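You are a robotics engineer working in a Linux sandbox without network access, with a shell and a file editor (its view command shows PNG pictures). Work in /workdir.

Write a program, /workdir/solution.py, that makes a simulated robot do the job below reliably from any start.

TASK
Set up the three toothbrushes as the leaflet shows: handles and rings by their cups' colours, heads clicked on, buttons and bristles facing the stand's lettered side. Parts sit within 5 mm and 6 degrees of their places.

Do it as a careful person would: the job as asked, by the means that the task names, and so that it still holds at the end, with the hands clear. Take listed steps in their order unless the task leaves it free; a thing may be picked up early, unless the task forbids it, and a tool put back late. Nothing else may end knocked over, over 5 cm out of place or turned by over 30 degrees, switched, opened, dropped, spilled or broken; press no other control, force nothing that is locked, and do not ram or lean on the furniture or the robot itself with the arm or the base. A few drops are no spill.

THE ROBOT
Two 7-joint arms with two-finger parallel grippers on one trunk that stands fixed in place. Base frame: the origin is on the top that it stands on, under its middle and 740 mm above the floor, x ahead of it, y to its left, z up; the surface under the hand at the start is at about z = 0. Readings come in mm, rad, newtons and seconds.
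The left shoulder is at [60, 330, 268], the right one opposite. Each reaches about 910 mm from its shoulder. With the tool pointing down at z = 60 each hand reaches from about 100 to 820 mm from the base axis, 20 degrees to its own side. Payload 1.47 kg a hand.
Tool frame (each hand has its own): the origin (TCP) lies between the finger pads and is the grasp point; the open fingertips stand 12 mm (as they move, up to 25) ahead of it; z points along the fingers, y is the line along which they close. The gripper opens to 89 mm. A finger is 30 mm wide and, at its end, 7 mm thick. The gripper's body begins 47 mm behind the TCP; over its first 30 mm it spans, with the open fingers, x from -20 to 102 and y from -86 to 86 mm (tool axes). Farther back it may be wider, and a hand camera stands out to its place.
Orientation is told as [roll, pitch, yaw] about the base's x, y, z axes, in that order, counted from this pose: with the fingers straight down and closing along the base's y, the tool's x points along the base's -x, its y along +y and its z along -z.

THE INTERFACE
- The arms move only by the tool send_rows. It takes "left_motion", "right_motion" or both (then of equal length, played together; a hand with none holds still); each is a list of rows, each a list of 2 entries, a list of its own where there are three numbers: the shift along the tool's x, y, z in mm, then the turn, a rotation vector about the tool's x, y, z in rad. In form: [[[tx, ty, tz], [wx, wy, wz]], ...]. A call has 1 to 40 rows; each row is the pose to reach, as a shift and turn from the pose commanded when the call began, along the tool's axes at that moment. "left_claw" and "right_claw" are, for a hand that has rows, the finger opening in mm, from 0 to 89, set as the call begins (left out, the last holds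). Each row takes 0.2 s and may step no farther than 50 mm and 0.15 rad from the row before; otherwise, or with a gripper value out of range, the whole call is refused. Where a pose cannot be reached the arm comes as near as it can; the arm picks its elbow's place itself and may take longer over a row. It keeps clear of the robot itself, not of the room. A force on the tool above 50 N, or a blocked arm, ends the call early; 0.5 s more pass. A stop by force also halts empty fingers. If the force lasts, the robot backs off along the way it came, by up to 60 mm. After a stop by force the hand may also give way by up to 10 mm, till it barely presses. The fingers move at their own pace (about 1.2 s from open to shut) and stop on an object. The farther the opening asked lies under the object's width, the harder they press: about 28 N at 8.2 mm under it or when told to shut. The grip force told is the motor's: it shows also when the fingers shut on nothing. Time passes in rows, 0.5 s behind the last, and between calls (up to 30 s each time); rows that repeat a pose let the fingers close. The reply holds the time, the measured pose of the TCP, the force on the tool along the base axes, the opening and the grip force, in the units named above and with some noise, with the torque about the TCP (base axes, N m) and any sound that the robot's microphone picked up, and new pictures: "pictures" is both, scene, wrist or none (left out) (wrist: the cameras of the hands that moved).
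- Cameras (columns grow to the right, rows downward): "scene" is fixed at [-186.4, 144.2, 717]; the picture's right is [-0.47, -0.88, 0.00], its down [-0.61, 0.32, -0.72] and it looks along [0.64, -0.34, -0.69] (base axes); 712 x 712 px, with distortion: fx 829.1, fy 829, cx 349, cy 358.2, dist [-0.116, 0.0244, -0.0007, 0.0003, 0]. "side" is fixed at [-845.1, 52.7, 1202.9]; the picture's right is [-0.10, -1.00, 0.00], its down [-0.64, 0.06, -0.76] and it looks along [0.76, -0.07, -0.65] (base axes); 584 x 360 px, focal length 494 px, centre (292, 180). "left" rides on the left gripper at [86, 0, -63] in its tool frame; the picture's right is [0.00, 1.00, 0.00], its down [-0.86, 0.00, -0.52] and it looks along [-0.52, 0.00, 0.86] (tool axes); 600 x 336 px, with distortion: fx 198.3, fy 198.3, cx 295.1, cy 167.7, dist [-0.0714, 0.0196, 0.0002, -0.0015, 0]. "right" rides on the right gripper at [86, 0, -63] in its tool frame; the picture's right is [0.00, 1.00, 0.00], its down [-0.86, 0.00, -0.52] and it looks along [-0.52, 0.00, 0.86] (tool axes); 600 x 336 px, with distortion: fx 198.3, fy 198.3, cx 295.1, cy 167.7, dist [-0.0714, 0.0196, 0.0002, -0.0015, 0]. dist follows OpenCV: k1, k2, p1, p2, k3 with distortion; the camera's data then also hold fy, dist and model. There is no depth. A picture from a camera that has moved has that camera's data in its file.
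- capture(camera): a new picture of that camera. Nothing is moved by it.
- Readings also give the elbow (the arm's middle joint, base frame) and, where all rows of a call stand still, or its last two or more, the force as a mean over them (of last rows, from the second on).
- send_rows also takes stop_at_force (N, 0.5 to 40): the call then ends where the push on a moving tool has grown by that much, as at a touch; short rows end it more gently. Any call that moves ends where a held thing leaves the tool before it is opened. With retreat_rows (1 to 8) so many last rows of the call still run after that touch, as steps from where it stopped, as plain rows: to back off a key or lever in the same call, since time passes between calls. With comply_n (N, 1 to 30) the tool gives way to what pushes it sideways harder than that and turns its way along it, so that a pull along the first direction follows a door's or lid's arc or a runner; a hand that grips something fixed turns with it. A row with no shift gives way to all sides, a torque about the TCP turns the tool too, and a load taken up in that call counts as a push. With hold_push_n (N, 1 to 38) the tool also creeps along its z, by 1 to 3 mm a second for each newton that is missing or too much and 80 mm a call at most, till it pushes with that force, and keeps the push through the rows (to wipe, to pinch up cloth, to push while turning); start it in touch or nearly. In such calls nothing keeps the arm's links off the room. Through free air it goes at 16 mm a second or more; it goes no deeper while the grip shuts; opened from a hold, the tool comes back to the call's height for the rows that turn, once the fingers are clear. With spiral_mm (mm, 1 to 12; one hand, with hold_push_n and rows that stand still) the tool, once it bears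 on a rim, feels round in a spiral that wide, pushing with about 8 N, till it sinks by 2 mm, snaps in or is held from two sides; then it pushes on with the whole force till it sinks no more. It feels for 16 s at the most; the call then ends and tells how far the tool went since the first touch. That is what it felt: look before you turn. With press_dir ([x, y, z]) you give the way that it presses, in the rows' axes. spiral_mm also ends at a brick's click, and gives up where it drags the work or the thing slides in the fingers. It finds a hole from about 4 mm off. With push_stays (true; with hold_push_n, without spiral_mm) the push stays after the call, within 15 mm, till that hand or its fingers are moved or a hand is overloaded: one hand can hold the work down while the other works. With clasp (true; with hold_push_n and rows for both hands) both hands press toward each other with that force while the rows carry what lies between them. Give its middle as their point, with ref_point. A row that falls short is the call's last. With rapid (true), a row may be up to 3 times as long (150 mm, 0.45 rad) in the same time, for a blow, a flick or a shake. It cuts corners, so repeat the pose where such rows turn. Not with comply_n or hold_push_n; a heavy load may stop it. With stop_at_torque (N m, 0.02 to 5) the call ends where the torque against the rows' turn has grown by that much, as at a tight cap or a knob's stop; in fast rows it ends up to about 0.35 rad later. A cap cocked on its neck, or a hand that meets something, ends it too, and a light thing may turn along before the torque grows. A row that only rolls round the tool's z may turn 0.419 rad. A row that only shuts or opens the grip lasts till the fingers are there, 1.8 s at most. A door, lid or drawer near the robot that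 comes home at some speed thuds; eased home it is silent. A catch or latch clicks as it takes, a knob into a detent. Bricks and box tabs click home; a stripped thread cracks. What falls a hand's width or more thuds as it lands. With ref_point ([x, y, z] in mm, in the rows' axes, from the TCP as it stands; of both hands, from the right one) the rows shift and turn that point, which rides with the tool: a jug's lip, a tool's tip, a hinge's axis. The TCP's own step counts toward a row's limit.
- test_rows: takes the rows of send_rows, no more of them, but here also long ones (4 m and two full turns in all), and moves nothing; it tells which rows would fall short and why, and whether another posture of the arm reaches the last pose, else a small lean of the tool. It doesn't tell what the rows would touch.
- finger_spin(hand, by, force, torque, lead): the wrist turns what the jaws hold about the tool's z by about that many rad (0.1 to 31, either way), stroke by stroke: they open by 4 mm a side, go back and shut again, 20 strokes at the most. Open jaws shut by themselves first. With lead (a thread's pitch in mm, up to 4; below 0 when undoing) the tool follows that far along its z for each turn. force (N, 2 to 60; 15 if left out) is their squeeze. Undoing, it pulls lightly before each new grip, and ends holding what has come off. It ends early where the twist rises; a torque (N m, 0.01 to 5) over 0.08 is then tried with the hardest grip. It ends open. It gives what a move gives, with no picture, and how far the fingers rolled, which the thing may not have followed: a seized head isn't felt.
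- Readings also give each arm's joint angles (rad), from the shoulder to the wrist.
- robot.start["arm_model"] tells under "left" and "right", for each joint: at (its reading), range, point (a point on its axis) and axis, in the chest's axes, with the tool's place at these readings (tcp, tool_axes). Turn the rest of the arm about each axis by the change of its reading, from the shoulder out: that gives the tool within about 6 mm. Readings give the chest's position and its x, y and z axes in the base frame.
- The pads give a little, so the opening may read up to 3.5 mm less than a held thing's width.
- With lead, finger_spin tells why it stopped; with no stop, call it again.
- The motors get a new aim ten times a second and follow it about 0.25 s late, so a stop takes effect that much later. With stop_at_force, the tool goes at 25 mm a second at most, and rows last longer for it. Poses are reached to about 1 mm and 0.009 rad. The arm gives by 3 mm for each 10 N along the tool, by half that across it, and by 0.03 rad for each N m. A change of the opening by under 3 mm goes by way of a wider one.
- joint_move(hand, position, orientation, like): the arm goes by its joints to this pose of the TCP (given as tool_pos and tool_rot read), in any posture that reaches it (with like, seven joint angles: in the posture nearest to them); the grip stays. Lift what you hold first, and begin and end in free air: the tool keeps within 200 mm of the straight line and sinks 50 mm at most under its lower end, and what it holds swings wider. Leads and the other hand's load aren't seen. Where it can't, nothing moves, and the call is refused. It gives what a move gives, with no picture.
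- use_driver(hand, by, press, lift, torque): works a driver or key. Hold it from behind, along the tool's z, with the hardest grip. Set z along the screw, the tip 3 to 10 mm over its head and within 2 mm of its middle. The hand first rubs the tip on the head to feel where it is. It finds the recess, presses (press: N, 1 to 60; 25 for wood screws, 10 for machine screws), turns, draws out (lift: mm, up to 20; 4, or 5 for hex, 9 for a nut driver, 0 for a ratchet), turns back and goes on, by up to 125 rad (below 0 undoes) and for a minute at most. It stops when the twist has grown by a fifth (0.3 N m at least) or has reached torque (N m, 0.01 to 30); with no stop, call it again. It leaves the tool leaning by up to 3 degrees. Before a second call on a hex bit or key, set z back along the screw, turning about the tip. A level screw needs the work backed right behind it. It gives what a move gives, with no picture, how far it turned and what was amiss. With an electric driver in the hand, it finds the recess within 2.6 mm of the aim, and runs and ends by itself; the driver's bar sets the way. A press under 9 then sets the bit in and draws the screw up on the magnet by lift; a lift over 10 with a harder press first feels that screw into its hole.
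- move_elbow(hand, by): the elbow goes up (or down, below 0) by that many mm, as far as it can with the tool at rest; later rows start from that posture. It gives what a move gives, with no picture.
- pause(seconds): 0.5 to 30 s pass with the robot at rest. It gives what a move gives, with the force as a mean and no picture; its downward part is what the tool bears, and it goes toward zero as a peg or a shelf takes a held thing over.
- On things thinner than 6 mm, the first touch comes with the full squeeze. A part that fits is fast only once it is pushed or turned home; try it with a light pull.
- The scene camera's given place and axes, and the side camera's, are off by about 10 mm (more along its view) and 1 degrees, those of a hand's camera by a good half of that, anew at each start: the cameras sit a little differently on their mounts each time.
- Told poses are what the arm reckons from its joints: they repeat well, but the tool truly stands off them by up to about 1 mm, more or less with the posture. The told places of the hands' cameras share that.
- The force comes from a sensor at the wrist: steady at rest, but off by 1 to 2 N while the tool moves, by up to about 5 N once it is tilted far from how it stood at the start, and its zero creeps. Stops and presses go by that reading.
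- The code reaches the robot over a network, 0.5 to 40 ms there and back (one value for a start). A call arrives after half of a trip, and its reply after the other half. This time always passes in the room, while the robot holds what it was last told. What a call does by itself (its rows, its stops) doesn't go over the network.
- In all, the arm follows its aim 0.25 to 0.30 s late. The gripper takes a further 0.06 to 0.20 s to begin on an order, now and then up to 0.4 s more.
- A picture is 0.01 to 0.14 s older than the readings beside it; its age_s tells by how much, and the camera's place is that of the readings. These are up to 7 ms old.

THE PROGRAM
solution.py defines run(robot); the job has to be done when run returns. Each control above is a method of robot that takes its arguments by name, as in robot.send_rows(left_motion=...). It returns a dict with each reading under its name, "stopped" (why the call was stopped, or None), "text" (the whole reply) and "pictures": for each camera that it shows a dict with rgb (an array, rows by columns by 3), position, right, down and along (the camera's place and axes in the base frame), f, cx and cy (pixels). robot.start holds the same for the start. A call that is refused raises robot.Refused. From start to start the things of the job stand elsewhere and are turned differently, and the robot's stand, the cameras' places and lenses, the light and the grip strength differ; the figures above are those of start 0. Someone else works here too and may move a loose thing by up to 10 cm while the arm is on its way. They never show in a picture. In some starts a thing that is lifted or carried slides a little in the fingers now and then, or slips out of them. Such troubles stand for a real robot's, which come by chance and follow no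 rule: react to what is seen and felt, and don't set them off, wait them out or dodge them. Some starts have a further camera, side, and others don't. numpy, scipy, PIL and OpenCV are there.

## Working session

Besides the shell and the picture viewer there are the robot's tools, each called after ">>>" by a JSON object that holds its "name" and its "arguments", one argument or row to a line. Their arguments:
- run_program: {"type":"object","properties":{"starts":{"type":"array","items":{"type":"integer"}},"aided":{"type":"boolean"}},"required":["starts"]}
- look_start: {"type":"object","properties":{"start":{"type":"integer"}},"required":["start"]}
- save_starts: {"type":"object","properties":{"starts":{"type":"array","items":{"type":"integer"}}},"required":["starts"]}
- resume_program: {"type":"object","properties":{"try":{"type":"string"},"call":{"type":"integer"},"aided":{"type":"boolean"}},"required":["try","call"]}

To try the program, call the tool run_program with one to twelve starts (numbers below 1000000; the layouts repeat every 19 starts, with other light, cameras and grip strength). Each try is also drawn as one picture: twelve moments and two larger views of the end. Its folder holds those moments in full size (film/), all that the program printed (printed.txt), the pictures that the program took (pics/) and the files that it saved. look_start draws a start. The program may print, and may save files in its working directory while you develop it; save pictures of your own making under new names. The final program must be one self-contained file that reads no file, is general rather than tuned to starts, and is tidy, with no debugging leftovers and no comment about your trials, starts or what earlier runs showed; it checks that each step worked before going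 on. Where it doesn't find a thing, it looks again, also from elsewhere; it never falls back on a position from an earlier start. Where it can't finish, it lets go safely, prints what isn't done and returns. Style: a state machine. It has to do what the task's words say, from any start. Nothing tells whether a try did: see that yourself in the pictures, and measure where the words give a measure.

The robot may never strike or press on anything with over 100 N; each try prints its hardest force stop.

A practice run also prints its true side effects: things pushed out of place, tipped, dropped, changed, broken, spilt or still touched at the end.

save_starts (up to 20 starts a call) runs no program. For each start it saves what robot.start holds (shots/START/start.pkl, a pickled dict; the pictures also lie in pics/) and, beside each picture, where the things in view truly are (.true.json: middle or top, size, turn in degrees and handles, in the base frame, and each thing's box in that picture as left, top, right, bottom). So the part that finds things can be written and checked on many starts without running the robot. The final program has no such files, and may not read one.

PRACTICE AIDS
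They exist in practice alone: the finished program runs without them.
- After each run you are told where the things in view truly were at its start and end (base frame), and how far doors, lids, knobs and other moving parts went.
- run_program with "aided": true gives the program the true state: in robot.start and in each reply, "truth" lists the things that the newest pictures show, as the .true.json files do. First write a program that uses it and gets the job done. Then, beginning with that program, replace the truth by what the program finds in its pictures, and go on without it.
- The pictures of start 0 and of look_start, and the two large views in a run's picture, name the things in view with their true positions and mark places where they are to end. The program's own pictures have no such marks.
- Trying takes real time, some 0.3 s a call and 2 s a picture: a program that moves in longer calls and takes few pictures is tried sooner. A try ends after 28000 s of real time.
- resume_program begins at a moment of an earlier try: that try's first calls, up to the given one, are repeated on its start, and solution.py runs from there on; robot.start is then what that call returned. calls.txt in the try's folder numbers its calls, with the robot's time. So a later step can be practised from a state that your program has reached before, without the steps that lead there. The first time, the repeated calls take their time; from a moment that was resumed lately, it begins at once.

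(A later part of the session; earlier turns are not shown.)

```bash
cd /workdir; cat dev/p5_things.py
```

```text
# ----------------------------------------------------------------------------
# The things of the job. Each has its front (button, bristles, lettering) toward its own -y.
# ----------------------------------------------------------------------------

FRONT = np.array([0.0, -1.0, 0.0])


def circle(radius, z, count):
    """Points round the z axis, beginning at the front."""
    return around(Pose(), radius, z, np.linspace(-np.pi / 2, 1.5 * np.pi, count, endpoint=False))


def facing(pose, eye):
    """The cosine of the angle about the pose's z between its front and the eye."""
    return unit(pose.local(eye)[:2]) @ FRONT[:2]


def likeness(view, paint, p, R, inside, outside):
    """For each frame: how well the paint fills the inside points and spares the outside ones."""
    inside, outside = (points @ R.transpose(0, 2, 1) + p[:, None] for points in (inside, outside))
    return view.share(paint, inside) - view.share(paint, outside)


def tips_at(point, heading, lean, gap):
    """The tool's pose with the fingertips' lowest edge at the point, or just above the bench there."""
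    R = aim(heading, lean)
    return Pose((*point[:2], max(point[2], 1.5)) - R @ (15 * np.sign(lean), 0, fingertip(gap)), R)


def axes_toward(eye, p, axis):
    """Axes with this z whose front is turned to the eye."""
    x = unit(np.cross(p - eye, axis))
    return np.stack(np.broadcast_arrays(x, np.cross(axis, x), axis), -1)


class Part:
    """A turned part; its pose lies at the middle of its foot, with z along it.

    PROFILE lists (z, radius). INSIDE and OUTSIDE are points in and beside its outline as seen from
    the front. MARK shows MARK_PAINT where the front is. RACKED is its foot's height in its rack,
    SEAT that in the finished toothbrush, and ENTRY how far it slides to get there. It is lowered to
    SINK under its seat or till it bears with the force FEEL, and is in if it gets within HOME of the seat.
    In the fingers its turn about its axis is known to TWIST, and it can slide down by SLIDE without
    falling. LET_GO is how far over the bench it may be when the fingertips get there.
    """

    MARK, TWIST, SLIDE, LET_GO = None, 0.05, 45, 0.0

    def __init__(self, name, colour, paint):
        self.name, self.colour, self.paint = name, colour, paint
        self.height, self.girth = self.PROFILE[-1][0], self.PROFILE[0][1]
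        self.pose, self.views, self.decoys = None, [], []
        self.faced = 0.0      # how clearly its front has been seen
        self.held = self.at_seat = self.clicked = self.done = False
        self.tries = self.misses = self.corrections = self.presses = 0

    @property
    def lying(self):
        return bool(self.pose.tilt > rad(40))

    @property
    def measured(self):
        """Whether its pose is known well enough to choose a grasp."""
        return len(self.views) > self.lying and (self.lying or self.faced > 0 or self.MARK is None)

    def forget(self):
        """It isn't where it seemed to be; if no near view ever showed it there, that was something else."""
        if not self.views:
            self.decoys.append(self.middle(self.pose))
        self.pose = None

    def lose_sight(self):
        """A hand is about to move it."""
        self.pose, self.views, self.decoys, self.misses = None, [], [], 0

    def middle(self, pose):
        return pose((0, 0, self.height / 2))

    def reversed(self, pose):
        """The pose in which its painted body lies in the same place the other way round."""
        return pose @ Pose((0, 0, self.BODY), turn(0, np.pi, 0))

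    def resting(self, pose):
        """The nearest pose in which it lies level on the bench, with its y upright."""
        axis = unit(pose.axis * FLAT)
        foot = (self.middle(pose) - axis * self.height / 2) * FLAT + self.girth * UP
        return Pose(foot, np.column_stack([np.cross(UP, axis), UP, axis]))

    def radius(self, z):
        return np.interp(z, *np.transpose(self.PROFILE))

    def hull(self, below):
        """Points round the part, and on to so far below its foot."""
        heights = np.linspace(-below, self.height, self.height // 14 + 3)
        return np.concatenate([circle(self.radius(z), z, 8) for z in heights])

    def distance(self, points):
        q = self.pose.local(points)
        z = q[..., 2]
        return np.maximum(norm(q[..., :2]) - np.maximum(self.radius(z), 7), np.maximum(-z, z - self.height))

    def likeness(self, view, p, axis):
        return likeness(view, self.paint, p, axes_toward(view.camera.p, p, axis), self.INSIDE, self.OUTSIDE)

    def alike(self, pose, views):
        """The mean likeness of one pose in the views that show it."""
        scores = np.array([self.likeness(view, pose.p[None], pose.axis[None]) for view in views])
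        return np.nansum(scores) / max(np.isfinite(scores).sum(), 1)

    def guesses(self, view, allowed, foot):
        """The poses that best explain the picture: upright with the foot at this height, or lying (None)."""
        if foot is None:
            spots = view.painted(self.paint, self.girth, 500, allowed)
            axis = np.tile(level(rad(np.arange(0, 360, 7.5))), (len(spots), 1))
            spots = np.repeat(spots, 48, 0)
        else:
            spots = view.painted(self.paint, foot + self.INSIDE[0, 2], 4000, allowed)
            axis = np.tile(UP, (len(spots), 1))
        R = axes_toward(view.camera.p, spots, axis)
        p = spots - R @ self.INSIDE[0]
        poses = [Pose(p[k], R[k]) for k in best_apart(self.likeness(view, p, axis), spots, 0.4, 25, 5)]
        return [self.resting(pose) for pose in poses] if foot is None else poses

    def turned_to_mark(self, pose, view):
        """The pose spun so that its front lies on the mark in the picture; None if none shows."""
        angles = rad(np.arange(0, 360, 4))
        poses = [pose.spun(angle) for angle in angles]
        shares = np.nan_to_num(view.share(self.MARK_PAINT, np.array([spun(self.MARK) for spun in poses])))
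        shares *= [facing(spun, view.camera.p) > self.MARK_SEEN for spun in poses]
        if shares.max() < 0.5:
            return None
        near = np.abs(wrap(angles - angles[np.argmax(shares)])) < rad(40)
        return pose.spun(bearing((shares ** 4 * near) @ level(angles)))

    def clarity(self, pose, eye):
        """How well its front can be measured from there."""
        return 1.0

    def nip(self, lean):
        """The point in the tool frame that is to lie on the upright part's axis, at the grasp's height."""
        return np.zeros(3)

    def grasp(self, offset, lean, height):
        """The tool's pose on the part, turned by offset from facing its front (lying: from facing its top)."""
        point = self.pose((0, 0, height))
        if self.lying:
            return tips_at(point - 12 * UP, bearing(self.pose.axis) + offset, lean, self.WIDTH)
        R = aim(self.pose.yaw + np.pi / 2 + offset, lean)
        return Pose(point - R @ self.nip(lean), R)

    def contacts(self, direction):
        """The places behind it from where fingertips can push it this way, with their costs:
        low down, or else just under its top, over something low that it lies against."""
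        for z in self.LYING_HOLDS if self.lying else (4,):
            behind = self.pose((0, 0, z)) - np.arange(0, 200, 2)[:, None] * direction
            rises = (-5, self.girth - 2) if self.lying and self.radius(z) == self.girth else (-5,)
            for room, rise in itertools.product((12, 20), rises):
                yield behind[np.argmax(self.distance(behind) > room)] + rise * UP, 2.5 * (rise > 0)

    def settled(self, grip):
        """Its pose in the tool frame once the fingers have centred it and laid it along their faces."""
        height, between = grip.local((0, 0, 15))[2], np.array([1.0, 0.0, 1.0])
        R = turn(*np.cross(grip.axis, unit(grip.axis * between))) @ grip.R
        return Pose(grip((0, 0, height)) * between - height * R[:, 2], R)

    def grasps(self):
        """Offset, lean and height of each way to hold the part, with its cost."""
        if self.lying:      # fingers that lean toward its foot still point down when it has been stood up
            ways = itertools.product((0, 180), (0, -20, 20), (55, 42, 30, 15, 0, -15, -30, -50), self.LYING_HOLDS)
            return [((rad(side + skew), rad(lean if side else -lean), height),
                     abs(lean - 42) / 60 + abs(skew) / 25 + 0.3 * self.LYING_HOLDS.index(height))
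                    for side, skew, lean, height in ways]
        return [((rad(offset), rad(lean), self.HOLD), cost + abs(lean) / 60 + max(lean, 0) / 90)
                for offset, cost in self.OFFSETS for lean in (0, -12, 12, -24, 24, -36, 36)]


class Handle(Part):
    PROFILE = ((0, 13.7), (80, 13.7), (95, 13.5), (110, 13.0), (125, 11.9), (138, 11.0), (138.1, 7.3),
               (146, 7.3), (146.1, 2.2), (166, 2.2))
    INSIDE = lattice((0, -7, 7), (0,), (105, 35, 50, 65, 80, 118, 130))
    OUTSIDE = np.concatenate([lattice((-21, 21), (0,), (70, 90, 110, 130)), lattice((-6, 6), (12,), (160, 170))])
    NECK = lattice((-3, 3), (0,), (141, 144))
    MARK, MARK_PAINT, MARK_SEEN = lattice((-3.5, 0, 3.5), (-14,), (91.5, 94, 96.5)), "grey", 0.35
    RACKED, SEAT, ENTRY = 5.0, 8.0, 26.0
    SINK, FEEL, HOME = 8.0, 4.0, 12.0
    BODY, HOLD, LYING_HOLDS, OPENING, WIDTH = 138.0, 130.0, (62.0, 124.0, 35.0, 12.0), 52.0, 25.0
    OFFSETS = [(offset, (offset / 70) ** 2) for offset in (0, -20, 20, -40, 40)] + [(-90, 1.2), (90, 1.2), (180, 1.2)]

    def __init__(self, colour):
        super().__init__(f"{colour} handle", colour, colour)
        self.ringed = False

    def likeness(self, view, p, axis):
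        """The pale neck tells its ends apart."""
        R = axes_toward(view.camera.p, p, axis)
        neck = view.share("grey", self.NECK @ R.transpose(0, 2, 1) + p[:, None])
        return super().likeness(view, p, axis) * (0.8 + 0.2 * np.nan_to_num(neck))

    def clarity(self, pose, eye):
        return facing(pose, eye) ** 2 * norm(unit(eye - pose(self.MARK[0])) * FLAT)

    def crown(self, pose, eye):
        """The edges of the shoulder round the neck, or of the ring that sits there."""
        if self.ringed:
            return Ring.top(self.paint, pose.shifted(138 * pose.axis), eye)
        far = end_arc(self.paint, pose, 11.0, 138, 1, eye, 10, 1.5)
        far.valid = np.abs(np.linspace(-1.5, 1.5, 10)) > 0.9
        return [far, arc(self.paint, pose, 7.3, 138, bearing(pose.local(eye)), 1.2, 8, hole=True)]

    def front(self, pose, eye):
        """The rim of the button."""
        round_x = circle(1.0, 0, 16)[:, [0, 2, 1]]
        rim, beside = (pose(round_x * radius + (0, -13.7, 94)) for radius in (6.1, 5.6))
        return [Edge("white", rim, beside, facing(pose, eye) > 0.45)]

    def outline(self, pose, eye, faced):
        heights = np.arange(6, 136, 4.0)
        sunk = not self.held and pose.p[2] > 2.5 and pose.tilt < rad(40)
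        edges = flanks(self.paint, pose, self.PROFILE, heights, eye)
        edges.append(end_arc(self.paint, pose, 13.4, 0, -1, eye, 8))
        for edge, hidden in zip(edges, (heights < 55, heights < 55, True)):
            edge.valid = edge.valid & ~np.logical_and(sunk, hidden)
        return edges + self.crown(pose, eye) + (self.front(pose, eye) if faced else [])


class Ring(Part):
    PROFILE = ((0, 11.5), (8, 11.5))
    INSIDE, OUTSIDE = circle(9.5, 6.5, 10), circle(18, 0, 14)
    RACKED, SEAT, ENTRY = 16.0, 146.0, 28.0
    SINK, FEEL, HOME, SLIDE, LET_GO = 4.0, 3.0, 4.0, 0, 22.0
    BODY, HOLD, LYING_HOLDS, OPENING, WIDTH = 8.0, 1.0, (4.0,), 42.0, 22.5
    OFFSETS = [(offset, 0.0) for offset in range(0, 360, 20)]

    def __init__(self, colour):
        super().__init__(f"{colour} ring", colour, colour)

    def likeness(self, view, p, axis):
        """From any side it is a small patch with other paint all round."""
        eye, middle = view.camera.p, (p + 4 * axis)[:, None]
        body = self.INSIDE @ axes_toward(eye, p, axis).transpose(0, 2, 1) + p[:, None]
        halo = self.OUTSIDE @ axes_toward(view.camera((100, 0, 0)), p, unit(p - eye)).transpose(0, 2, 1) + middle
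        return view.share(self.paint, body) - 1.6 * view.share(self.paint, halo)

    @staticmethod
    def top(paint, pose, eye):
        near = bearing(pose.local(eye))
        return [end_arc(paint, pose, 11.2, 8, 1, eye, 12, 1.5), arc(paint, pose, 7.5, 8, near, 1.0, 6, hole=True)]

    def outline(self, pose, eye, faced):
        return self.top(self.paint, pose, eye) + [end_arc(self.paint, pose, 11.2, 0, -1, eye, 12, 1.5)]

    def nip(self, lean):
        """Only the fingertips' lower corners reach down beside it."""
        return np.array([9 * np.sign(lean), 0, fingertip(self.WIDTH)]) - 6 * abs(np.sin(lean)) * aim(0, lean)[2]


class Head(Part):
    PROFILE = ((0, 8.1), (19, 8.1), (36, 4.0), (52, 3.4), (54, 11.5), (79, 11.5))
    INSIDE = np.concatenate([lattice((0,), (0,), (14, 4, 24, 34, 44, 54)), lattice((-3.5, 3.5), (0,), (8, 18, 62, 72))])
    OUTSIDE = np.concatenate([lattice((-14, 14), (0,), (8, 24, 38)), lattice((-4, 4), (-12,), (-10,)),
                              lattice((-4, 4), (12,), (92,))])
    MARK, MARK_PAINT, MARK_SEEN = lattice((0,), (-5, -6.5, -8, -9.5), (76.5,)), "blue", -2.0
    RACKED, SEAT, ENTRY = 12.0, 154.0, 20.0
    SINK, FEEL, HOME, TWIST = -6.0, 7.0, 12.0, 0.002
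    BODY, HOLD, LYING_HOLDS, OPENING, WIDTH = 79.0, 57.0, (50.0, 66.0, 12.0), 29.0, 11.0
    OFFSETS = [(0, 0.0), (180, 1.2)]

    def __init__(self, colour):
        super().__init__(f"head for the {colour} handle", colour, "white")

    def settled(self, grip):
        """The fingers also turn its flat sides square to them."""
        across = bearing(grip.R[1])
        return super().settled(grip if self.lying else grip.spun(wrap(2 * across) / 2))

    def front(self, pose, eye):
        """The sides of the blue middle row of tufts."""
        ahead = facing(pose, eye) > 0.9
        return [edge for side in (-1, 1) for edge in (
            line("blue", pose, (1.4 * side, -10.8, 57), (1.4 * side, -10.8, 76), (-side, 0, 0), 10, ahead),
            line("blue", pose, (1.4 * side, -9, 76), (1.4 * side, -4, 76), (-side, 0, 0), 4))]

    def outline(self, pose, eye, faced):
        edges = flanks("white", pose, self.PROFILE, np.arange(2, 42, 3.0), eye)
        edges.append(end_arc("white", pose, 8.1, 0, -1, eye, 8, 1.1))
        if not faced:
            return edges
        ahead = facing(pose, eye) > 0.9
        plate = [line("white", pose, (5.8 * side, -1, 68), (5.8 * side, -1, 77), (-side, 0, 0), 5, ahead)
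                 for side in (-1, 1)]
        ends = [line("blue", pose, (-0.4, -10.8, 56.1), (0.4, -10.8, 56.1), UP, 3, ahead)]
        return edges + plate + ends + self.front(pose, eye)


class Stand:
    """The charging stand; its pose lies on the bench under the middle cup."""

    SPACING = 76.0
    RIM, BESIDE = circle(20, 33, 12), circle(32, 32, 12)

    def __init__(self):
        self.pose = self.order = None

    def cup(self, colour, pose=None):
        return (pose or self.pose) @ Pose((self.SPACING * (self.order.index(colour) - 1), 0, 0))

    def solids(self):
        """The plate and the three cups."""
        return ([block(self.pose, (-115, -46, 0), (115, 34, 9))]
                + [drum(self.cup(colour), 24.5, 34) for colour in self.order])

    def outline(self, pose, eye, filled=()):
        edges = []
        for colour in self.order:
            cup = self.cup(colour, pose)
            seen = cup.local(eye)
            edges.append(end_arc(colour, cup, 24.7, 30.1, -1, eye, 14, 1.5))
            if colour not in filled:
                near, far = (arc(colour, cup, 14.7, 29.8, bearing(seen) + side, 1.25, 10, hole=True)
                             for side in (0, np.pi))
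                near.valid = near.valid & (norm(seen[:2]) < 0.8 * (seen[2] - 34))
                edges += [near, far, end_arc(colour, cup, 24.4, 33, 1, eye)]
        return edges

    def search(self, view, allowed):
        """Score, pose and order of colours of the best row of three rims in the picture."""
        def rims(colour, p):
            return likeness(view, colour, p, np.tile(np.eye(3), (len(p), 1, 1)), self.RIM, self.BESIDE)

        best, yaws = (0.0, None, None), rad(np.arange(0, 360, 2))
        for order in [self.order] if self.order else [COLOURS[k:] + COLOURS[:k] for k in range(3)]:
            spots = view.painted(order[1], 33, 2000, allowed) - self.RIM[0]
            middle = rims(order[1], spots)
            for k in best_apart(middle, spots, 0.2, 12, 4):
                reach = self.SPACING * level(yaws)
                scores = np.nan_to_num([rims(order[0], spots[k] - reach), rims(order[2], spots[k] + reach)])
                scores = cv2.blur((middle[k] + scores.sum(0))[:, None] / 3, (1, 3))[:, 0]
                if scores.max() > best[0]:
                    best = scores.max(), upright(spots[k], yaws[np.argmax(scores)]), order
        return best

    def face_lettering(self, views):
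        """Turns the pose's front to the side that bears the lettering."""
        ink = np.zeros(2)
        for view, (k, side) in itertools.product(views, enumerate((-1, 1))):
            band = self.pose(lattice(np.arange(-70, 70), side * np.arange(22, 45), (8,))).reshape(140, -1, 3)
            shade = sample(view.rgb.min(2), view.project(band))
            print_on_white = cv2.morphologyEx(shade, cv2.MORPH_BLACKHAT, np.ones((1, 11)))
            ink[k] += np.mean(print_on_white * (shade + print_on_white > 130))
        if ink[1] > ink[0]:
            self.pose, self.order = self.pose.spun(np.pi), self.order[::-1]


class Leaflet:
    """The leaning leaflet; its pose lies at the middle of its lower edge."""

    HALF, DEPTH, TOP = 210.0, 193.0, np.array([0.0, 153.0, 265.0])

    def __init__(self, pose):
        self.pose = pose

    def solid(self):
        box = block(self.pose, (-self.HALF, -2, 0), (self.HALF, self.DEPTH, self.TOP[2]))
        face = self.pose.R @ unit(np.cross((1, 0, 0), self.TOP))
        return Block([*box.normals, face], [*box.offsets, face @ self.pose.p + 3])

    def outline(self, pose):
        ends = [np.array([side * self.HALF, 0, 0]) for side in (-1, 1)]
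        return ([line("white", pose, *ends, self.TOP / 265, 40)]
                + [line("white", pose, end, end + 0.5 * self.TOP, -end / self.HALF, 12) for end in ends])
```

```bash
cd /workdir; cat dev/p6_bench.py; cat dev/t15.py; cat /tmp/c.py
```

```text
# ----------------------------------------------------------------------------
# What is known about the bench
# ----------------------------------------------------------------------------

CELL = 6.0
FLOOR = lattice(np.arange(-300, 1200, CELL), np.arange(-1080, 1080, CELL), (0,)).reshape(250, 360, 3)
SHELF_DEPTH, SHELF_FOOT = 190.0, 510.0
BARE_RACK, FULL_RACK = 24.0, 190.0
# How far a pose may be off in x, y, z and about them: on a known support, anywhere, and in the fingers.
FLAT_ON_BENCH = (8, 8, 0.01, 1e-4, 1e-4, 0.03)
STANDING = (10, 10, 0.3, 0.012, 0.012, 0.2)
RESTING = (8, 0.7, 8, 0.04, 0.15, 1e-4)
PROPPED = (12, 12, 12, 0.2, 0.2, 1e-4)
IN_CUP = (0.7, 0.7, 0.3, 0.02, 0.02, 0.1)
ON_SHAFT = (1, 1, 2, 0.01, 0.01, 0.1)
GRIPPED = (1, 1, 0.7, 0.02, 0.02)
SLID = (1, 1, 3, 0.02, 0.02)
AGREES, FOUND, IN_PLACE = 0.6, 0.55, 0.45


def floor_map(views, paint):
    """For each cell of FLOOR: 1 if a view shows this paint there, -1 if they show others, 0 if unseen."""
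    result = np.zeros(FLOOR.shape[:2], np.float32)
    for view in views:
        pixels = view.project(FLOOR)
        shown = (sample(view.open_area(), pixels) > 0.9) & (unit(FLOOR - view.camera.p)[..., 2] < -0.4)
        result[shown & (result == 0)] = -1
        result[shown & (sample(view.paint(paint), pixels) > 0.5)] = 1
    return result


def patches(mask, width, least):
    """The cells of each connected patch that is so many cells wide and of at least this area."""
    count, labels = cv2.connectedComponents(cv2.morphologyEx(np.uint8(mask), cv2.MORPH_OPEN, np.ones((width, width))))
    cells = [FLOOR[labels == label] for label in range(1, count)]
    return [patch for patch in cells if len(patch) * CELL ** 2 >= least]


def measure(part, guess, views, spread, faced, pivot=0.0, reaches=NEAR_EDGES):
    """The part's pose fitted to the views, and how well they agree."""
    x = fit(lambda x, view: part.outline(guess.nudged(x, pivot), view.camera.p, faced), views, spread, reaches)
    pose = guess.nudged(x, pivot)
    return pose, np.mean([agreement(view, part.outline(pose, view.camera.p, faced)) for view in views])


def measure_loose(part, guess, views):
    """As measure, for a part that stands, or else lies either way round, on the bench or propped on something."""
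    if guess.tilt < rad(40):
        return measure(part, guess, views, STANDING, False)
    fits, pivot = [], part.height / 2
    for way in (guess, part.reversed(guess)):
        fits += [(measure(part, part.resting(way), views, RESTING, False, pivot), 0.12),
                 (measure(part, way, views, PROPPED, False, pivot, (14, 9, *NEAR_EDGES)), 0.0)]
    return max(fits, key=lambda found: found[0][1] + found[1] + part.alike(found[0][0], views))[0]


class Bench:
    def __init__(self, columns, fixtures):
        self.columns, self.fixtures = columns, fixtures
        self.stand, self.leaflet, self.top = Stand(), None, None
        self.walls, self.racks = [], []
        self.handles = {colour: Handle(colour) for colour in COLOURS}
        self.rings = {colour: Ring(colour) for colour in COLOURS}
        self.heads = {colour: Head(colour) for colour in COLOURS}
        self.parts = [*self.handles.values(), *self.rings.values(), *self.heads.values()]

    def furniture(self):
        return self.walls + self.fixtures + ([self.leaflet.solid()] if self.leaflet else [])

    def solids(self, but=()):
        solids = [Block([UP], [-4])] + self.furniture() + self.racks
        if self.stand.pose and self.stand not in but:
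            solids += self.stand.solids()
        return solids + [part for part in self.parts if part.pose and part not in but]

    def open_places(self, eye, known=()):
        """A test for places that can hold a part and aren't hidden from the eye by the leaflet or known things."""
        screens = [self.leaflet.solid(), *known] if self.leaflet else known

        def allowed(places):
            free = self.top.distance(places) < -10
            for solid in self.columns + self.fixtures:
                free &= solid.distance(places) > 8
            sight = (eye - places) / np.maximum(eye[2] - places[:, 2:], 1)
            for screen, rise in itertools.product(screens, (0, 10, 20, *range(30, 270, 12))):
                free[free] = screen.distance(places[free] + rise * sight[free]) > 2
            return free

        return allowed

    def free_spots(self, part):
        """Places on the bench with room all round, near to both arms."""
        spots = lattice(np.arange(150, 650, 25), np.arange(-450, 451, 25), (4,))
        tall = [solid.distance(spots) - 90 for solid in self.columns + self.fixtures]
        walls = [wall.distance(spots) - 180 for wall in self.walls[:3]]
        rest = [solid.distance(spots) for solid in self.solids([part])[1:]]
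        room = np.min([-self.top.distance(spots), *tall, *walls, *rest], 0)
        scores = np.minimum(room, 120) - norm(spots - (330, 0, 0)) / 8
        return spots[best_apart(scores + 100, spots, 0, 90, 4)] * FLAT

    def ways_out(self, part):
        """Shifts that bring a part into the open without driving it against anything, each with its cost."""
        shifts = np.concatenate([length * level(rad(np.arange(0, 360, 22.5))) for length in (40, 80)])
        swept = part.pose(part.hull(0)) + np.linspace(0, 1, 9)[:, None, None, None] * shifts[:, None]
        room = np.min([solid.distance(swept).min(-1) for solid in self.solids([part])[1:] + self.columns], 0)
        to_go = np.min([norm(part.pose.p + shifts - spot) for spot in self.free_spots(part)], 0)
        gains = np.minimum(room[-1], 30) - 5 * np.maximum(min(room[0, 0], 0) - room.min(0), 0) - to_go / 4
        best = np.argsort(-gains)[:12]
        return [(shifts[k], (gains.max() - gains[k]) / 20) for k in best]

    def map_room(self, views, rack_height):
        """Finds the bench's top, the walls round it, and the racks and the leaflet on it."""
        top = floor_map(views, "bench")
        cells = np.concatenate(patches(top > 0, 13, 20000) + [np.zeros((1, 3))])
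        yaw = min(rad(np.arange(-80, 80, 0.5)), key=lambda yaw: np.ptp(cells @ level(yaw)))
        frame = upright((0, 0, 0), yaw)
        low, high = frame.local(cells).min(0), frame.local(cells).max(0)
        self.top = block(frame, low - 1e3 * UP, high + 1e3 * UP)
        # A wall with a shelf on brackets runs behind the bench, and there may be a wall past either end.
        back, left, _ = frame.R.T
        shoulders = [column.a @ left for column in self.columns]
        self.walls = [Block([-back], [10 - high[0]]),
                      Block([-left], [-max(high[1] + 40, max(shoulders) + 250)]),
                      Block([left], [min(low[1] - 40, min(shoulders) - 250)]),
                      Block([-back, -unit(back + UP)], [SHELF_DEPTH - high[0], -(high[0] + SHELF_FOOT) / 2 ** 0.5])]
        wood = cv2.morphologyEx(np.uint8((floor_map(views, "wood") > 0) & (top <= 0)), cv2.MORPH_CLOSE, np.ones((3, 3)))
        self.racks = []
        for patch in patches(wood, 3, 3500):
            middle, size, degrees = cv2.minAreaRect(np.float32(patch[:, :2]))
            if self.top.distance(np.array([*middle, 0])) < -60:
                half = np.array(size) / 2
                self.racks.append(block(upright((*middle, 0), rad(degrees)), (*-half, 0), (*half, rack_height)))
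        self.find_leaflet(top, views, yaw - np.pi / 2)

    def lower_head_rack(self):
        for k, rack in enumerate(self.racks):
            if any(head.pose and rack.distance(head.pose.p) < 0 for head in self.heads.values()):
                self.racks[k] = Block([*rack.normals, UP], [*rack.offsets, Head.RACKED + 1])

    def find_leaflet(self, top, views, square):
        """The leaflet's foot is a straight edge of its width, with bench before it and at both ends."""
        offsets = lattice(np.arange(-45, 46), np.arange(-45, 46), (0,)).reshape(91, 91, 3) * CELL
        inside = self.top.distance(FLOOR) < -100
        best = 0.45, None
        for yaw in square + rad(np.arange(-45, 46, 3)):
            x, y, _ = np.moveaxis(upright((0, 0, 0), yaw).local(offsets), -1, 0)
            under = (np.abs(x) < Leaflet.HALF - 10) & (y > 3) & (y < 60)
            before = (np.abs(x) < Leaflet.HALF) & (y < -3) & (y > -30)
            beside = (np.abs(np.abs(x) - Leaflet.HALF - 25) < 18) & (y > -10) & (y < 40)
            pattern = 0.3 * before / before.sum() + 0.3 * beside / beside.sum() - 0.4 * under / under.sum()
            scores = inside * cv2.filter2D(top, -1, np.float32(pattern), borderType=cv2.BORDER_CONSTANT)
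            if scores.max() > best[0]:
                best = scores.max(), upright(FLOOR.reshape(-1, 3)[np.argmax(scores)], yaw)
        if best[1]:
            self.leaflet = Leaflet(best[1])
            x = fit(lambda x, _: self.leaflet.outline(best[1].nudged(x)), views, FLAT_ON_BENCH)
            self.leaflet.pose = best[1].nudged(x)

    def find_stand(self, views):
        score, pose, order = max((self.stand.search(view, self.open_places(view.camera.p)) for view in views),
                                 key=lambda found: found[0], default=(0, None, None))
        if score > 0.4:
            self.stand.order = order
            self.move_stand(pose)
        return score > 0.4

    def move_stand(self, pose):
        for part in self.parts:
            if part.at_seat and part.pose:
                part.pose = pose @ self.stand.pose.inverse() @ part.pose
        self.stand.pose = pose

    def track_stand(self, view):
        """Measures the stand anew, searching for it if it has been moved."""
        filled, before = [colour for colour in COLOURS if self.handles[colour].at_seat], self.stand.pose
        for _ in range(2):
            guess, eye = self.stand.pose, view.camera.p
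            pose = guess.nudged(fit(lambda x, _: self.stand.outline(guess.nudged(x), eye, filled), [view], FLAT_ON_BENCH))
            if agreement(view, self.stand.outline(pose, eye, filled)) > AGREES:
                self.move_stand(upright(pose.p * FLAT, pose.yaw))
                return True
            if not self.find_stand([view]):
                break
        self.move_stand(before)
        return False

    def calibrate(self, arm, views, stand_known):
        """Finds how the hand camera truly sits from views of the stand's rims from several sides."""
        arm.mount = Pose()
        seen = [(view, *self.stand.search(view, self.open_places(view.camera.p))[:2]) for view in views]
        seen = [(view, pose) for view, score, pose in seen if score > 0.65]
        if len(seen) < (2 if stand_known else 3):
            return False
        views = [view for view, _ in seen]
        # A first guess at the stand's place and the camera's shift, from where each view puts the stand.
        terms = [np.hstack([np.eye(2), -view.camera.R[:2]]) for view in views] + [np.eye(2, 5) * 10 * stand_known]
        places = [pose.p[:2] for _, pose in seen] + [self.stand.pose.p[:2] * 10 * stand_known]
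        rough = np.linalg.lstsq(np.vstack(terms), np.concatenate(places), rcond=0.01 if stand_known else 0.05)[0]
        yaw, play = bearing(sum(pose.R[:, 0] for _, pose in seen)), 0.3 if stand_known else 10

        def stand_pose(x):
            arm.mount = Pose(rough[2:]).nudged(x)
            return upright((*rough[:2] + x[6:8], 0), yaw + x[8])

        x = fit(lambda x, view: self.stand.outline(stand_pose(x), view.camera.p), views,
                (8, 8, 8, 0.01, 0.01, 0.01, play, play, 0.05), (8, 6, 4, 3, 2))
        pose = stand_pose(x)
        arm.calibrated = all(agreement(view, self.stand.outline(pose, view.camera.p)) > 0.75 for view in views)
        if arm.calibrated:
            self.move_stand(pose)
        return arm.calibrated

    def support(self, part, p):
        """The height at which the part's foot rests at this place."""
        low = p * FLAT + 4 * UP
        if self.stand.pose and self.stand.solids()[0].distance(low) < 0:
            return Handle.SEAT
        return part.RACKED if any(rack.distance(low) < 0 for rack in self.racks) else 0.0

    def racked(self, part):
        """Whether it stands in a rack or in the stand."""
        return not isinstance(part, Ring) and part.pose.tilt < rad(8) and part.pose.p[2] > 2.5

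    def candidates(self, part, view, lying):
        """Poses of the part that the picture suggests, but for those that something known explains."""
        others = [other for other in self.parts if other.pose and other is not part]
        allowed = self.open_places(view.camera.p, others + self.stand.solids()[part.paint != "white":])
        if lying:
            poses = part.guesses(view, allowed, None)
        else:
            poses = [pose for foot in {0.0, Handle.SEAT, part.RACKED} for pose in part.guesses(view, allowed, foot)
                     if abs(self.support(part, pose.p) - foot) < 1]
        return [pose for pose in poses if all(norm(part.middle(pose) - p) > 15 for p in part.decoys)]

    def find(self, part, views, postures=(False, True)):
        """Sets the part's pose to the standing or lying candidate that the views together bear out best."""
        found = []
        for lying in postures:
            poses = [pose for view in views for pose in self.candidates(part, view, lying)]
            if not poses:
                continue
            p, R = stacked(poses)
            scores = np.array([part.likeness(view, p, R[..., 2]) for view in views])
            support = np.nansum(np.clip(scores, 0, 1) ** 2, 0) / (np.isfinite(scores).sum(0) + 0.5)
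            for k in best_apart(support, p + R[..., 2] * part.height / 2, 0.15, 20, 3):
                guess = poses[k] if lying else upright(p[k], bearing(self.top.normals[0]) - np.pi / 2)
                clearest = [views[j] for j in np.argsort(-scores[:, k])[:3] if scores[j, k] > 0.3]
                pose, agrees = measure_loose(part, guess, clearest)
                if agrees > FOUND and self.vacant(part, pose):
                    found.append((agrees + part.alike(pose, views) - 0.1 * lying, pose))
        if found:
            part.pose, part.faced, part.views = max(found, key=lambda option: option[0])[1], 0.0, []
        return bool(found)

    def vacant(self, part, pose):
        """Whether no other part is known to be there."""
        return all(other.distance(part.middle(pose)) > 0 for other in self.parts if other.pose and other is not part)

    def confirm(self, part, view):
        """Measures a loose part in a near view; false if the view doesn't show it where it was."""
        views = part.views[-2:] * int(part.lying) + [view]
        pose, _ = measure_loose(part, part.pose, views)
        if part.alike(part.pose, [view]) > max(part.alike(pose, [view]) + 0.1, 0.9):    # a sheen led the fit astray
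            pose = part.pose
        agrees, alike = agreement(view, part.outline(pose, view.camera.p, False)), part.alike(pose, [view])
        if not (agrees > 0.85 or alike > 0.9 or agrees > AGREES and alike > 0.35) or not self.vacant(part, pose):
            return False
        part.faced *= norm(pose.p - part.pose.p) < 8
        part.pose, part.views = pose, views
        if not part.lying:
            self.face(part, view, STANDING)
        return True

    @staticmethod
    def face(part, view, spread):
        """Measures which way an upright part faces, if its front shows about as clearly as before."""
        guess = part.turned_to_mark(part.pose, view) if part.MARK is not None else None
        if guess:
            pose, _ = measure(part, guess, [view], spread, True)
            clarity = part.clarity(pose, view.camera.p)
            if agreement(view, part.front(pose, view.camera.p)) > AGREES and clarity > 0.7 * part.faced:
                part.pose, part.faced = pose, clarity

    def seat(self, part):
        """The pose that the part has in the finished toothbrush."""
        cup = self.stand.cup(part.colour)
        if isinstance(part, Handle):
            return cup.shifted(Handle.SEAT * UP)
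        return upright(self.handles[part.colour].pose((0, 0, part.SEAT - Handle.SEAT)), cup.yaw)

    def askew(self, part):
        return wrap(part.pose.yaw - self.stand.pose.yaw)

    def track_seat(self, part, view):
        """Measures the stand, and the handle that a ring or a head goes on."""
        if not self.track_stand(view):
            return False
        handle = self.handles[part.colour]
        if part is not handle:
            pose, agrees = measure(handle, handle.pose, [view], IN_CUP, True)
            if agrees < IN_PLACE:
                return False
            handle.pose = pose
        return True

    def check_seat(self, part, view):
        """Whether the part sits in its place. Its pose is measured if it is at or near there, else forgotten."""
        handle, seat = self.handles[part.colour], self.seat(part)
        if part is not handle:
            self.track_seat(part, view)
        if isinstance(part, Ring):
            # The handle's crown is its bare shoulder, or the ring on that, or the ring perched on the neck.
            crown = np.argmax([agreement(view, Ring.top(part.paint, seat.shifted(z * UP), view.camera.p))
                               for z in (-8, 0, 8)])
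            part.pose, handle.ringed = (None, seat, seat.shifted(8 * UP))[crown], crown == 1
            return handle.ringed
        spread = IN_CUP if part is handle else ON_SHAFT
        part.pose, agrees = measure(part, seat, [view], spread, False)
        if agrees < IN_PLACE:
            part.pose = None
            return False
        part.faced = 0.0
        self.face(part, view, spread)
        part.clicked |= part.presses > 1 and part.pose.p[2] < seat.p[2] + 2.5
        return part is handle or part.presses > 0
# replay of the route search:  run time
exec(open('/workdir/dev/off.py').read().replace("os.path.dirname(__file__)","'/workdir/dev'"))
def state_at(d,t):
    J,V=load_run(d); E=pickle.load(open(d+'/elb.pkl','rb'))
    sv=[setview(v) for v in V if v.log['state'] in('survey','calibrate')]
    last=[v for v in V if v.log['time']<=t][-1]
    for v in V:
        if v.log['cal'] and v.log['time']<=t: setview(v)
    for a in J.arms: a.calibrated=True
    restore(J,last); J.bench.map_room(sv,BARE_RACK)
    for a in J.arms:
        e=[e for e in E if e[0]==a.name and e[5]<=t][-1]
        a.pose=a.command=Pose(e[1],Rotation.from_euler('xyz',e[2]).as_matrix()@TOOL_DOWN); a.roll=e[4][6]*a.roll_sign; a.gap=52
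        if a.name==last.log['arm']: J.arm=a
    J.part=part_named(J,last.log['part']); return J,V,last
def why(arm,goal,solids,gap):
    start=arm.command; carried=True
    print('ends',arm.clearance([start,goal],solids,gap,carried).min(0),'strain',arm.strain([start,goal]),'spins',np.degrees(arm.spins(goal)),'roll',arm.roll,posture(arm.shoulder,*stacked([start,goal]))[3])
    for spin in arm.spins(goal):
      for height in (max(start.p[2],goal.p[2]),260,300,345):
        for bulge in (0,70,-70):
            over=[Pose((*p.p[:2],height),p.R) for p in (start,goal)]
            poses=stretch(start,over[0],30)+stretch(*over,30,spin,bulge)+stretch(over[1],goal,30)
            c=arm.clearance(poses,solids,gap,carried)[1:]; i,k=np.unravel_index(c.argmin(),c.shape)
            print(round(height),bulge,'strain',arm.strain(poses).max().round(2),'clear',c.min().round(1),i,type(solids[i]).__name__,getattr(solids[i],'name',''),k,len(poses))
exec(open('/workdir/dev/t15.py').read())
import time
def prep(d,t,name=None):
    J,V,last=state_at(d,t)
    for a in J.arms: a.walls=J.bench.walls[:3]
    keep={p:p.pose for p in J.bench.parts}
    restore(J,[v for v in V if v.log['state']=='locate'][0]); J.bench.lower_head_rack()
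    for p in keep: p.pose=keep[p]
    if name: J.part=part_named(J,name)
    return J,V
if __name__=='__main__':
  for d,t,n in (('runs/025_start31',760,'head for the teal handle'),('runs/025_start24',348,'pink handle')):
    J,V=prep(d,t,n); p=J.part; J.setting_down=True
    print(p.middle(p.pose),p.pose.axis,'free',J.bench.free_spots(p).tolist())
    t0=time.time(); H=J.holds(p); print('holds',[(a.name,np.degrees(w[:2]).round(),w[2]) for a,w in H[:4]],time.time()-t0)
    print([(s.round().tolist(),round(l,2)) for s,l in J.bench.ways_out(p)])
    t0=time.time(); S=J.strokes(p); print(len(S),time.time()-t0)
    for a,s,sh in S[:8]: print(a.name,s((0,0,fingertip(0))),np.degrees(heading_of(s)).round(),np.degrees(np.pi-s.tilt).round(),sh,bool(a.route(s.shifted(HOVER*UP),J.solids(a,parked=True),0)))
```

```bash
cd /workdir; cat dev/p1_geometry.py dev/p3_body.py; cat dev/shim.py
```

```text
import copy
import itertools
from enum import Enum, auto

import cv2
import numpy as np
from scipy.spatial.transform import Rotation

UP, FLAT = np.array([0.0, 0.0, 1.0]), np.array([1.0, 1.0, 0.0])
TOOL_DOWN = np.diag([-1.0, 1.0, -1.0])
COLOURS = ("yellow", "pink", "teal")


# ----------------------------------------------------------------------------
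# Geometry (mm and rad, base frame unless said otherwise)
# ----------------------------------------------------------------------------

def rad(degrees):
    return np.radians(degrees)


def wrap(angle):
    return (angle + np.pi) % (2 * np.pi) - np.pi


def norm(v):
    return np.sqrt(np.einsum("...i,...i", v, v))


def unit(v):
    return v / np.maximum(norm(v), 1e-9)[..., None]


def bearing(v):
    return np.arctan2(v[..., 1], v[..., 0])


def level(angle):
    """The level unit vector with this bearing."""
    return np.stack([np.cos(angle), np.sin(angle), np.zeros_like(angle, float)], -1)


def turn(x, y, z):
    """The matrix of a rotation vector."""
    return cv2.Rodrigues(np.array([x, y, z], float))[0]


def aim(heading, lean=0.0):
    """Tool axes with the camera looking along heading and the fingers tipped that way by lean."""
    return turn(0, 0, heading) @ turn(0, -lean, 0) @ TOOL_DOWN


def lattice(*axes):
    """Every combination of the given coordinates, one to a row."""
    return np.stack(np.meshgrid(*axes, indexing="ij"), -1).reshape(-1, len(axes)).astype(float)


class Pose:
    """A place p and axes R (columns); calling it maps its own points to the outer frame."""

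    def __init__(self, p=(0, 0, 0), R=None):
        self.p = np.array(p, float)
        self.R = np.eye(3) if R is None else R

    def __call__(self, points):
        return np.asarray(points, float) @ self.R.T + self.p

    def __matmul__(self, other):
        return Pose(self(other.p), self.R @ other.R)

    def inverse(self):
        return Pose(-self.R.T @ self.p, self.R.T)

    def local(self, points):
        return (np.asarray(points, float) - self.p) @ self.R

    def shifted(self, by):
        return Pose(self.p + by, self.R)

    def nudged(self, step, pivot=0.0):
        """Shifted and turned along its own axes, about a point on its z."""
        R = turn(*step[3:6])
        return self @ Pose(step[:3] + pivot * (UP - R[:, 2]), R)

    def spun(self, angle):
        return Pose(self.p, self.R @ turn(0, 0, angle))

    @property
    def axis(self):
        return self.R[:, 2]

    @property
    def tilt(self):
        return np.arccos(np.clip(self.R[2, 2], -1, 1))

    @property
    def yaw(self):
        return bearing(self.R[:, 0])


def upright(p, yaw=0.0):
    return Pose(p, turn(0, 0, yaw))


# ----------------------------------------------------------------------------
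# The robot's own shape, and things to keep clear of
# ----------------------------------------------------------------------------

UPPER_ARM, FOREARM, FOREARM_BEND = 297.7, 351.2, rad(12.75)
WRIST_OFFSET, WRIST_TO_TCP = 76.0, 247.0
FOREARM_RADII = np.linspace(105, 75, 6)     # from the elbow to the wrist
# Gripper body, camera with its bracket, and wrist, as corners of boxes in the tool frame.
HAND_BOXES = [((-22, -50, -77), (22, 50, -47)), ((-40, -60, -150), (40, 60, -70)),
              ((40, -10, -135), (80, 10, -80)), ((70, -22, -100), (104, 22, -50)),
              ((-46, -46, -285), (46, 46, -150))]


def fingertip(gap):
    """How far the fingertips stand ahead of the TCP; they swing on links of 55 mm."""
    return np.sqrt(55 ** 2 - (gap / 2 - 9) ** 2) - 29.9


def finger_boxes(gap):
    """Pads, finger backs, knuckles and links of both fingers, in the tool frame."""
    tip, half = fingertip(gap), gap / 2
    boxes = [((-15, half, tip - 40), (15, half + 7, tip)),
             ((-15, half + 4, tip - 50), (15, half + 16, tip - 16)),
             ((-18, half + 4, tip - 66), (18, half + 32, tip - 44)),
             ((-12, half + 4, -85), (12, half + 41, tip - 66))]
    return boxes + [((low[0], -high[1], low[2]), (high[0], -low[1], high[2])) for low, high in boxes]


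def box_points(low, high, spacing):
    return lattice(*[np.linspace(a, b, int((b - a) / spacing) + 2) for a, b in zip(low, high)])


def hand_points(gap):
    return np.concatenate([box_points(*box, 16) for box in finger_boxes(gap)]
                          + [box_points(*box, 28) for box in HAND_BOXES])


def posture(shoulder, p, R):
    """The elbow, wrist, wrist bend and last joint's angle of the arm for tool poses, with the elbow up."""
    axis = R[..., 2]
    hub = p - WRIST_TO_TCP * axis
    side = outward = level(bearing(hub - shoulder))
    for _ in range(5):
        wrist = hub - WRIST_OFFSET * side
        span = norm(wrist - shoulder)[..., None]
        along = (wrist - shoulder) / span
        across = unit(np.cross(UP, along))
        run = (UPPER_ARM ** 2 - FOREARM ** 2 + span ** 2) / (2 * span)
        elbow = shoulder + run * along + np.sqrt(np.maximum(UPPER_ARM ** 2 - run ** 2, 0)) * np.cross(along, across)
        forearm = unit(wrist - elbow)
        forearm = forearm * np.cos(FOREARM_BEND) + np.cross(across, forearm) * np.sin(FOREARM_BEND)
        side = forearm - axis * np.sum(forearm * axis, -1, keepdims=True)
        bend = norm(side) * np.sign(np.sum(side * outward, -1))
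        side = unit(side) * np.sign(bend)[..., None]
    roll = -np.arctan2(np.sum(side * R[..., 1], -1), np.sum(side * R[..., 0], -1))
    return elbow, wrist, bend, roll


class Block:
    """A convex solid, given by the outward normals of its faces and their distances from the origin."""

    def __init__(self, normals, offsets):
        self.normals, self.offsets = np.array(normals, float), np.array(offsets, float)

    def distance(self, points):
        return np.maximum.reduce([points @ normal - offset for normal, offset in zip(self.normals, self.offsets)])


def block(pose, low, high):
    normals = np.concatenate([pose.R.T, -pose.R.T])
    return Block(normals, np.concatenate([high, np.negative(low)]) + normals @ pose.p)


def drum(pose, radius, height):
    normals = np.concatenate([level(rad(np.arange(0, 360, 30))), [UP, -UP]])
    return Block(normals, np.append(np.full(12, radius), (height, 0)) + normals @ pose.p)


class Rod:
    def __init__(self, a, b, radius):
        self.a, self.along, self.radius = np.array(a, float), np.subtract(b, a), radius

    def distance(self, points):
        share = np.clip((points - self.a) @ self.along / max(self.along @ self.along, 1e-9), 0, 1)
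        return norm(points - self.a - share[..., None] * self.along) - self.radius
# ---- development instrumentation (never in the final file) ----
import pickle, time, copy
np.set_printoptions(precision=1,suppress=True,linewidth=200)
LOG=[]; ELB=[]; G={'truth':None,'t0':time.time(),'n':0,'sim':0}
_send=Arm.send
def send(self,poses,gap=None,pressing=False,**o):
    rb=self.robot
    if not hasattr(rb,'_sr'):
        rb._sr=rb.send_rows
        def sr(**k):
            r=rb._sr(**k); G['sim']=r['time']; G['rep']=r
            if r.get('truth') and r.get('pictures'): G['truth']=r['truth']
            for n in ('left','right'):
                if n+'_motion' in k: ELB.append((n,r[n+'_tool_pos'],r[n+'_tool_rot'],r[n+'_elbow'],r[n+'_joint angles'],r['time']))
            x=[l[:120] for l in r['text'].split('\n') if l.startswith('heard') or 'out of reach' in l or ('stopped' in l and 'as was asked' not in l)]
            if x: print('      !',r['time'],*x); G['thud']=G.get('thud',0)+('thud' in str(x))
            return r
        rb.send_rows=sr
    return _send(self,poses,gap,pressing,**o)
Arm.send=send
_look=Arm.look
def look(self):
    v=_look(self); J=G['job']; b=J.bench; G['n']+=1; v.k=len(LOG)
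    LOG.append(dict(arm=self.name,tool=(v.tool.p,v.tool.R),gap=v.gap,mount=(self.mount.p,self.mount.R),cal=self.calibrated,truth=G['truth'],time=G['sim'],
        part=J.part.name if J.part else None,state=G.get('state'),grip=(self.grip.p,self.grip.R) if self.load else None,
        parts={p.name:(p.pose.p,p.pose.R) for p in b.parts if p.pose},stand=(b.stand.pose.p,b.stand.pose.R,b.stand.order) if b.stand.pose else None))
    return v
Arm.look=look
def terr(part,pose):
    if not G['truth'] or pose is None: return ''
    kind=type(part).__name__.lower()
    c=pose((0,-1.45 if kind=='head' else 0,part.height/2))
    T=[t for t in G['truth'] if kind in t['name'] and (kind=='head' or part.colour in t['name'])]
    if not T: return '(not in truth)'
    t=min(T,key=lambda t:norm(c-t['centre']))
    return f"err {c-t['centre']}"+(f" yaw {np.degrees(wrap(pose.yaw-rad(t['yaw']))):.1f}" if kind!='ring' else '')+f" tilt {np.degrees(pose.tilt):.1f}/{t['tilt']}"
_measure=measure
def measure(part,guess,views,spread,faced,*r):
    p,a=_measure(part,guess,views,spread,faced,*r)
    nm=[k for k,v in globals().items() if type(v) is tuple and k.isupper() and v[:5]==spread[:5]][0]
    if not G.get('quiet') and nm not in('SLID','RESTING','PROPPED'): print(f"    #{views[-1].k} {part.name[:16]} {nm}{'+' if faced else ''} a={a:.2f} d={p.p-guess.p} {terr(part,p)}")
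    return p,a
_ml=measure_loose
def measure_loose(part,guess,views):
    p,a=_ml(part,guess,views)
    if not G.get('quiet') and guess.tilt>rad(40): print(f"    #{views[-1].k} {part.name[:16]} LYING x{len(views)} a={a:.2f} at {part.middle(p)} {terr(part,p)}")
    return p,a
_find=Bench.find
def find(self,part,views,*r):
    G['quiet']=True; ok=_find(self,part,views,*r); G['quiet']=False
    if G.get('state')!='calibrate': print('    find',[v.k for v in views],ok and f"{part.middle(part.pose)} {terr(part,part.pose)}")
    return ok
Bench.find=find
def wrapstate(n):
    f=getattr(Job,n)
    def g(self):
        G['state']=n; print(f"[{G['sim']:.0f}s/{time.time()-G['t0']:.0f}] {n} {self.part.name if self.part and n!='choose' else ''}") if n!='choose' else None
        try: r=f(self)
        except Trouble: raise
        except Exception:
            import traceback; print(traceback.format_exc()); raise
        if n=='calibrate':
            for a in self.arms: print('    mount',a.name,a.mount.p,np.degrees(rotation_vector(a.mount.R)).round(2))
            s=self.bench.stand; print('    stand',s.pose((0,-6,0)),np.degrees(s.pose.yaw).round(1),s.order)
            print('    parts',*[(p.pose.p.round().astype(int).tolist() if p.pose else None) for p in self.bench.parts])
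        return r
    setattr(Job,n,g)
for _s in State:
    if _s is not State.END: wrapstate(_s.name.lower())
_ho=Job.hover_over
def ho(self,part):
    r=_ho(self,part); print('    hover',self.arm.name,r and (np.degrees(r[:2]).round().tolist(),r[2]),'down' if self.setting_down else '','roll',round(self.arm.roll,2),'unreachable',G.pop('un',0)); return r
Job.hover_over=ho
_cg=Job.check_grip
def cg(self,view):
    g=self.arm.grip; _cg(self,view); n=self.arm.grip
    print('    grip',n.p-g.p,np.degrees(rotation_vector(g.R.T@n.R)),terr(self.part,view.tool@n))
Job.check_grip=cg
_cs=Bench.check_seat
def cs(self,part,view):
    r=_cs(self,part,view); h=self.handles[part.colour]
    print('    seated',r,view.arm.name,'askew',[round(float(np.degrees(self.askew(p))),1) for p in (h,part) if p.pose and p.MARK is not None],round(float(part.faced),2)); return r
Bench.check_seat=cs
_ph=Job.push_home
def ph(self,goal):
    r=_ph(self,goal); print('    push',r,self.arm.pose.p-goal.p,'gap',self.arm.gap); return r
Job.push_home=ph
_re=Arm.reaches
def re_(self,poses):
    rb=self.robot
    if not hasattr(rb,'_tr'):
        rb._tr=rb.test_rows
        def tr(**k):
            t=time.time(); r=rb._tr(**k); G['tt']=G.get('tt',0)+time.time()-t; G['tn']=G.get('tn',0)+1; G['txt']=r['text']; return r
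        rb.test_rows=tr
    r=_re(self,poses)
    if not r: G['un']=G.get('un',0)+1; G.setdefault('why',[]).append((self.name,G['sim'],G['txt'][:400],[(p.p,p.R) for p in poses]))
    return r
Arm.reaches=re_
def run(robot):
    J=G['job']=Job(robot)
    try: J.run()
    finally:
        pickle.dump(LOG,open('log.pkl','wb')); pickle.dump(ELB,open('elb.pkl','wb')); pickle.dump(G.get('why',[]),open('why.pkl','wb')); print('.'*2400); print('pictures',G['n'],'troubles',J.troubles,'done',sum(p.done for p in J.bench.parts),'drops',G.get('thud',0),'tests',G.get('tn'),len(G.get('why',[])),round(G.get('tt',0)),'real',round(time.time()-G['t0']))
MOST_TROUBLES=12
# forced drops for practising the recovery
DROPS={}
_follow=Arm.follow
def follow(self,poses,gap=None,in_free_air=False):
    J=G['job']
    if self.load and in_free_air and not J.setting_down and DROPS.get(self.load.name,0)>0 and norm((poses[-1].p-self.command.p)[:2])>100:
        DROPS[self.load.name]-=1
        rng=np.random.default_rng(int(abs(poses[-1].p[0]*1000))); k=int(len(poses)*rng.uniform(.05,1.0))
        if k: _follow(self,poses[:k],gap,True)
        print('    FORCED DROP',self.load.name,self.pose.p)
        load,self.load=self.load,None
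        _send(self,poses[k:k+3],45.0,True); _send(self,[self.command]*6,0.0,True); self.load=load
        raise Trouble('dropped on purpose')
    return _follow(self,poses,gap,in_free_air)
Arm.follow=follow
# ---- resuming from a saved state ----
class _U(pickle.Unpickler):
    def find_class(s,m,n): return globals()[n] if n in globals() and not m.startswith('numpy') and n[0].isupper() and n!='Rotation' else super().find_class(m,n)
def plain(o):
    if isinstance(o,(Pose,Block,Rod,Part,Stand,Leaflet,Bench)):
        k=id(o)
        if k not in plain.seen:
            plain.seen[k]=d={'__c':type(o).__name__}; d.update({a:([] if a=='views' else plain(b)) for a,b in vars(o).items()})
        return plain.seen[k]
    if isinstance(o,(list,tuple)): return type(o)(plain(x) for x in o)
    if isinstance(o,dict): return {a:plain(b) for a,b in o.items()}
    return o
def unplain(o,seen):
    if isinstance(o,dict) and '__c' in o:
        if id(o) not in seen:
            c=globals()[o['__c']]; x=seen[id(o)]=c.__new__(c)
            if issubclass(c,Part): x.__init__(o['colour'])
            vars(x).update({a:unplain(b,seen) for a,b in o.items() if a!='__c'})
        return seen[id(o)]
    if isinstance(o,(list,tuple)): return type(o)(unplain(x,seen) for x in o)
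    if isinstance(o,dict): return {a:unplain(b,seen) for a,b in o.items()}
    return o
def snapshot(J):
    plain.seen={}
    return plain(dict(bench=J.bench,part=J.part,arm=J.arm.name,unreviewed=J.unreviewed,arms=[dict(mount=a.mount,calibrated=a.calibrated,balance=a.balance,walls=a.walls,load=a.load,grip=a.grip) for a in J.arms]))
SNAPS=[]
_choose=Job.choose
def choose(self):
    SNAPS.append((G['sim'],snapshot(self))); return _choose(self)
Job.choose=choose
RESUME=None
_run=run
def run(robot):
    if RESUME:
        path,t,layout=RESUME
        S=unplain([s for s in pickle.load(open(path,'rb')) if s[0]<=t][-1][1],{})
        old=pickle.load(open(f'/workdir/shots/{layout}/start.pkl','rb'))
        robot.start={**old,**{k:v for k,v in robot.start.items() if k!='pictures'}}
        def survey(self):
            fx=self.bench.fixtures; self.bench=S['bench']; self.bench.fixtures=fx; self.part=S['part']; self.unreviewed=S['unreviewed']
            for a,d in zip(self.arms,S['arms']):
                vars(a).update(d)
                if a.name==S['arm']: self.arm=a
            return State.CHOOSE
        Job.survey=survey
    try: _run(robot)
    finally: pickle.dump(SNAPS,open('snaps.pkl','wb'))
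_st=Job.strokes
def st(self,part):
    r=_st(self,part); print('    strokes',len(r),[(a.name,s((0,0,24)).round().tolist(),sh.round().tolist()) for a,s,sh in r[:1]]); return r
Job.strokes=st
_cc=Job.can_carry
def cc(self,part,grasp):
    r=_cc(self,part,grasp)
    if not r: print('    cannot carry',self.arm.name)
    return r
Job.can_carry=cc
UNTIL=None
_choose2=Job.choose
def choose2(self):
    if UNTIL and [p for p in self.bench.parts if p.name==UNTIL][0].done: return State.FINISH
    return _choose2(self)
Job.choose=choose2
RANDOM_DROPS=0
_init=Job.__init__
def init(self,robot):
    _init(self,robot)
    if RANDOM_DROPS:
        rng=np.random.default_rng(int(robot.start['pictures']['scene']['rgb'].sum())); P=self.bench.parts
        DROPS.update({P[k].name:1 for k in rng.choice(9,RANDOM_DROPS,replace=False)})
Job.__init__=init
```

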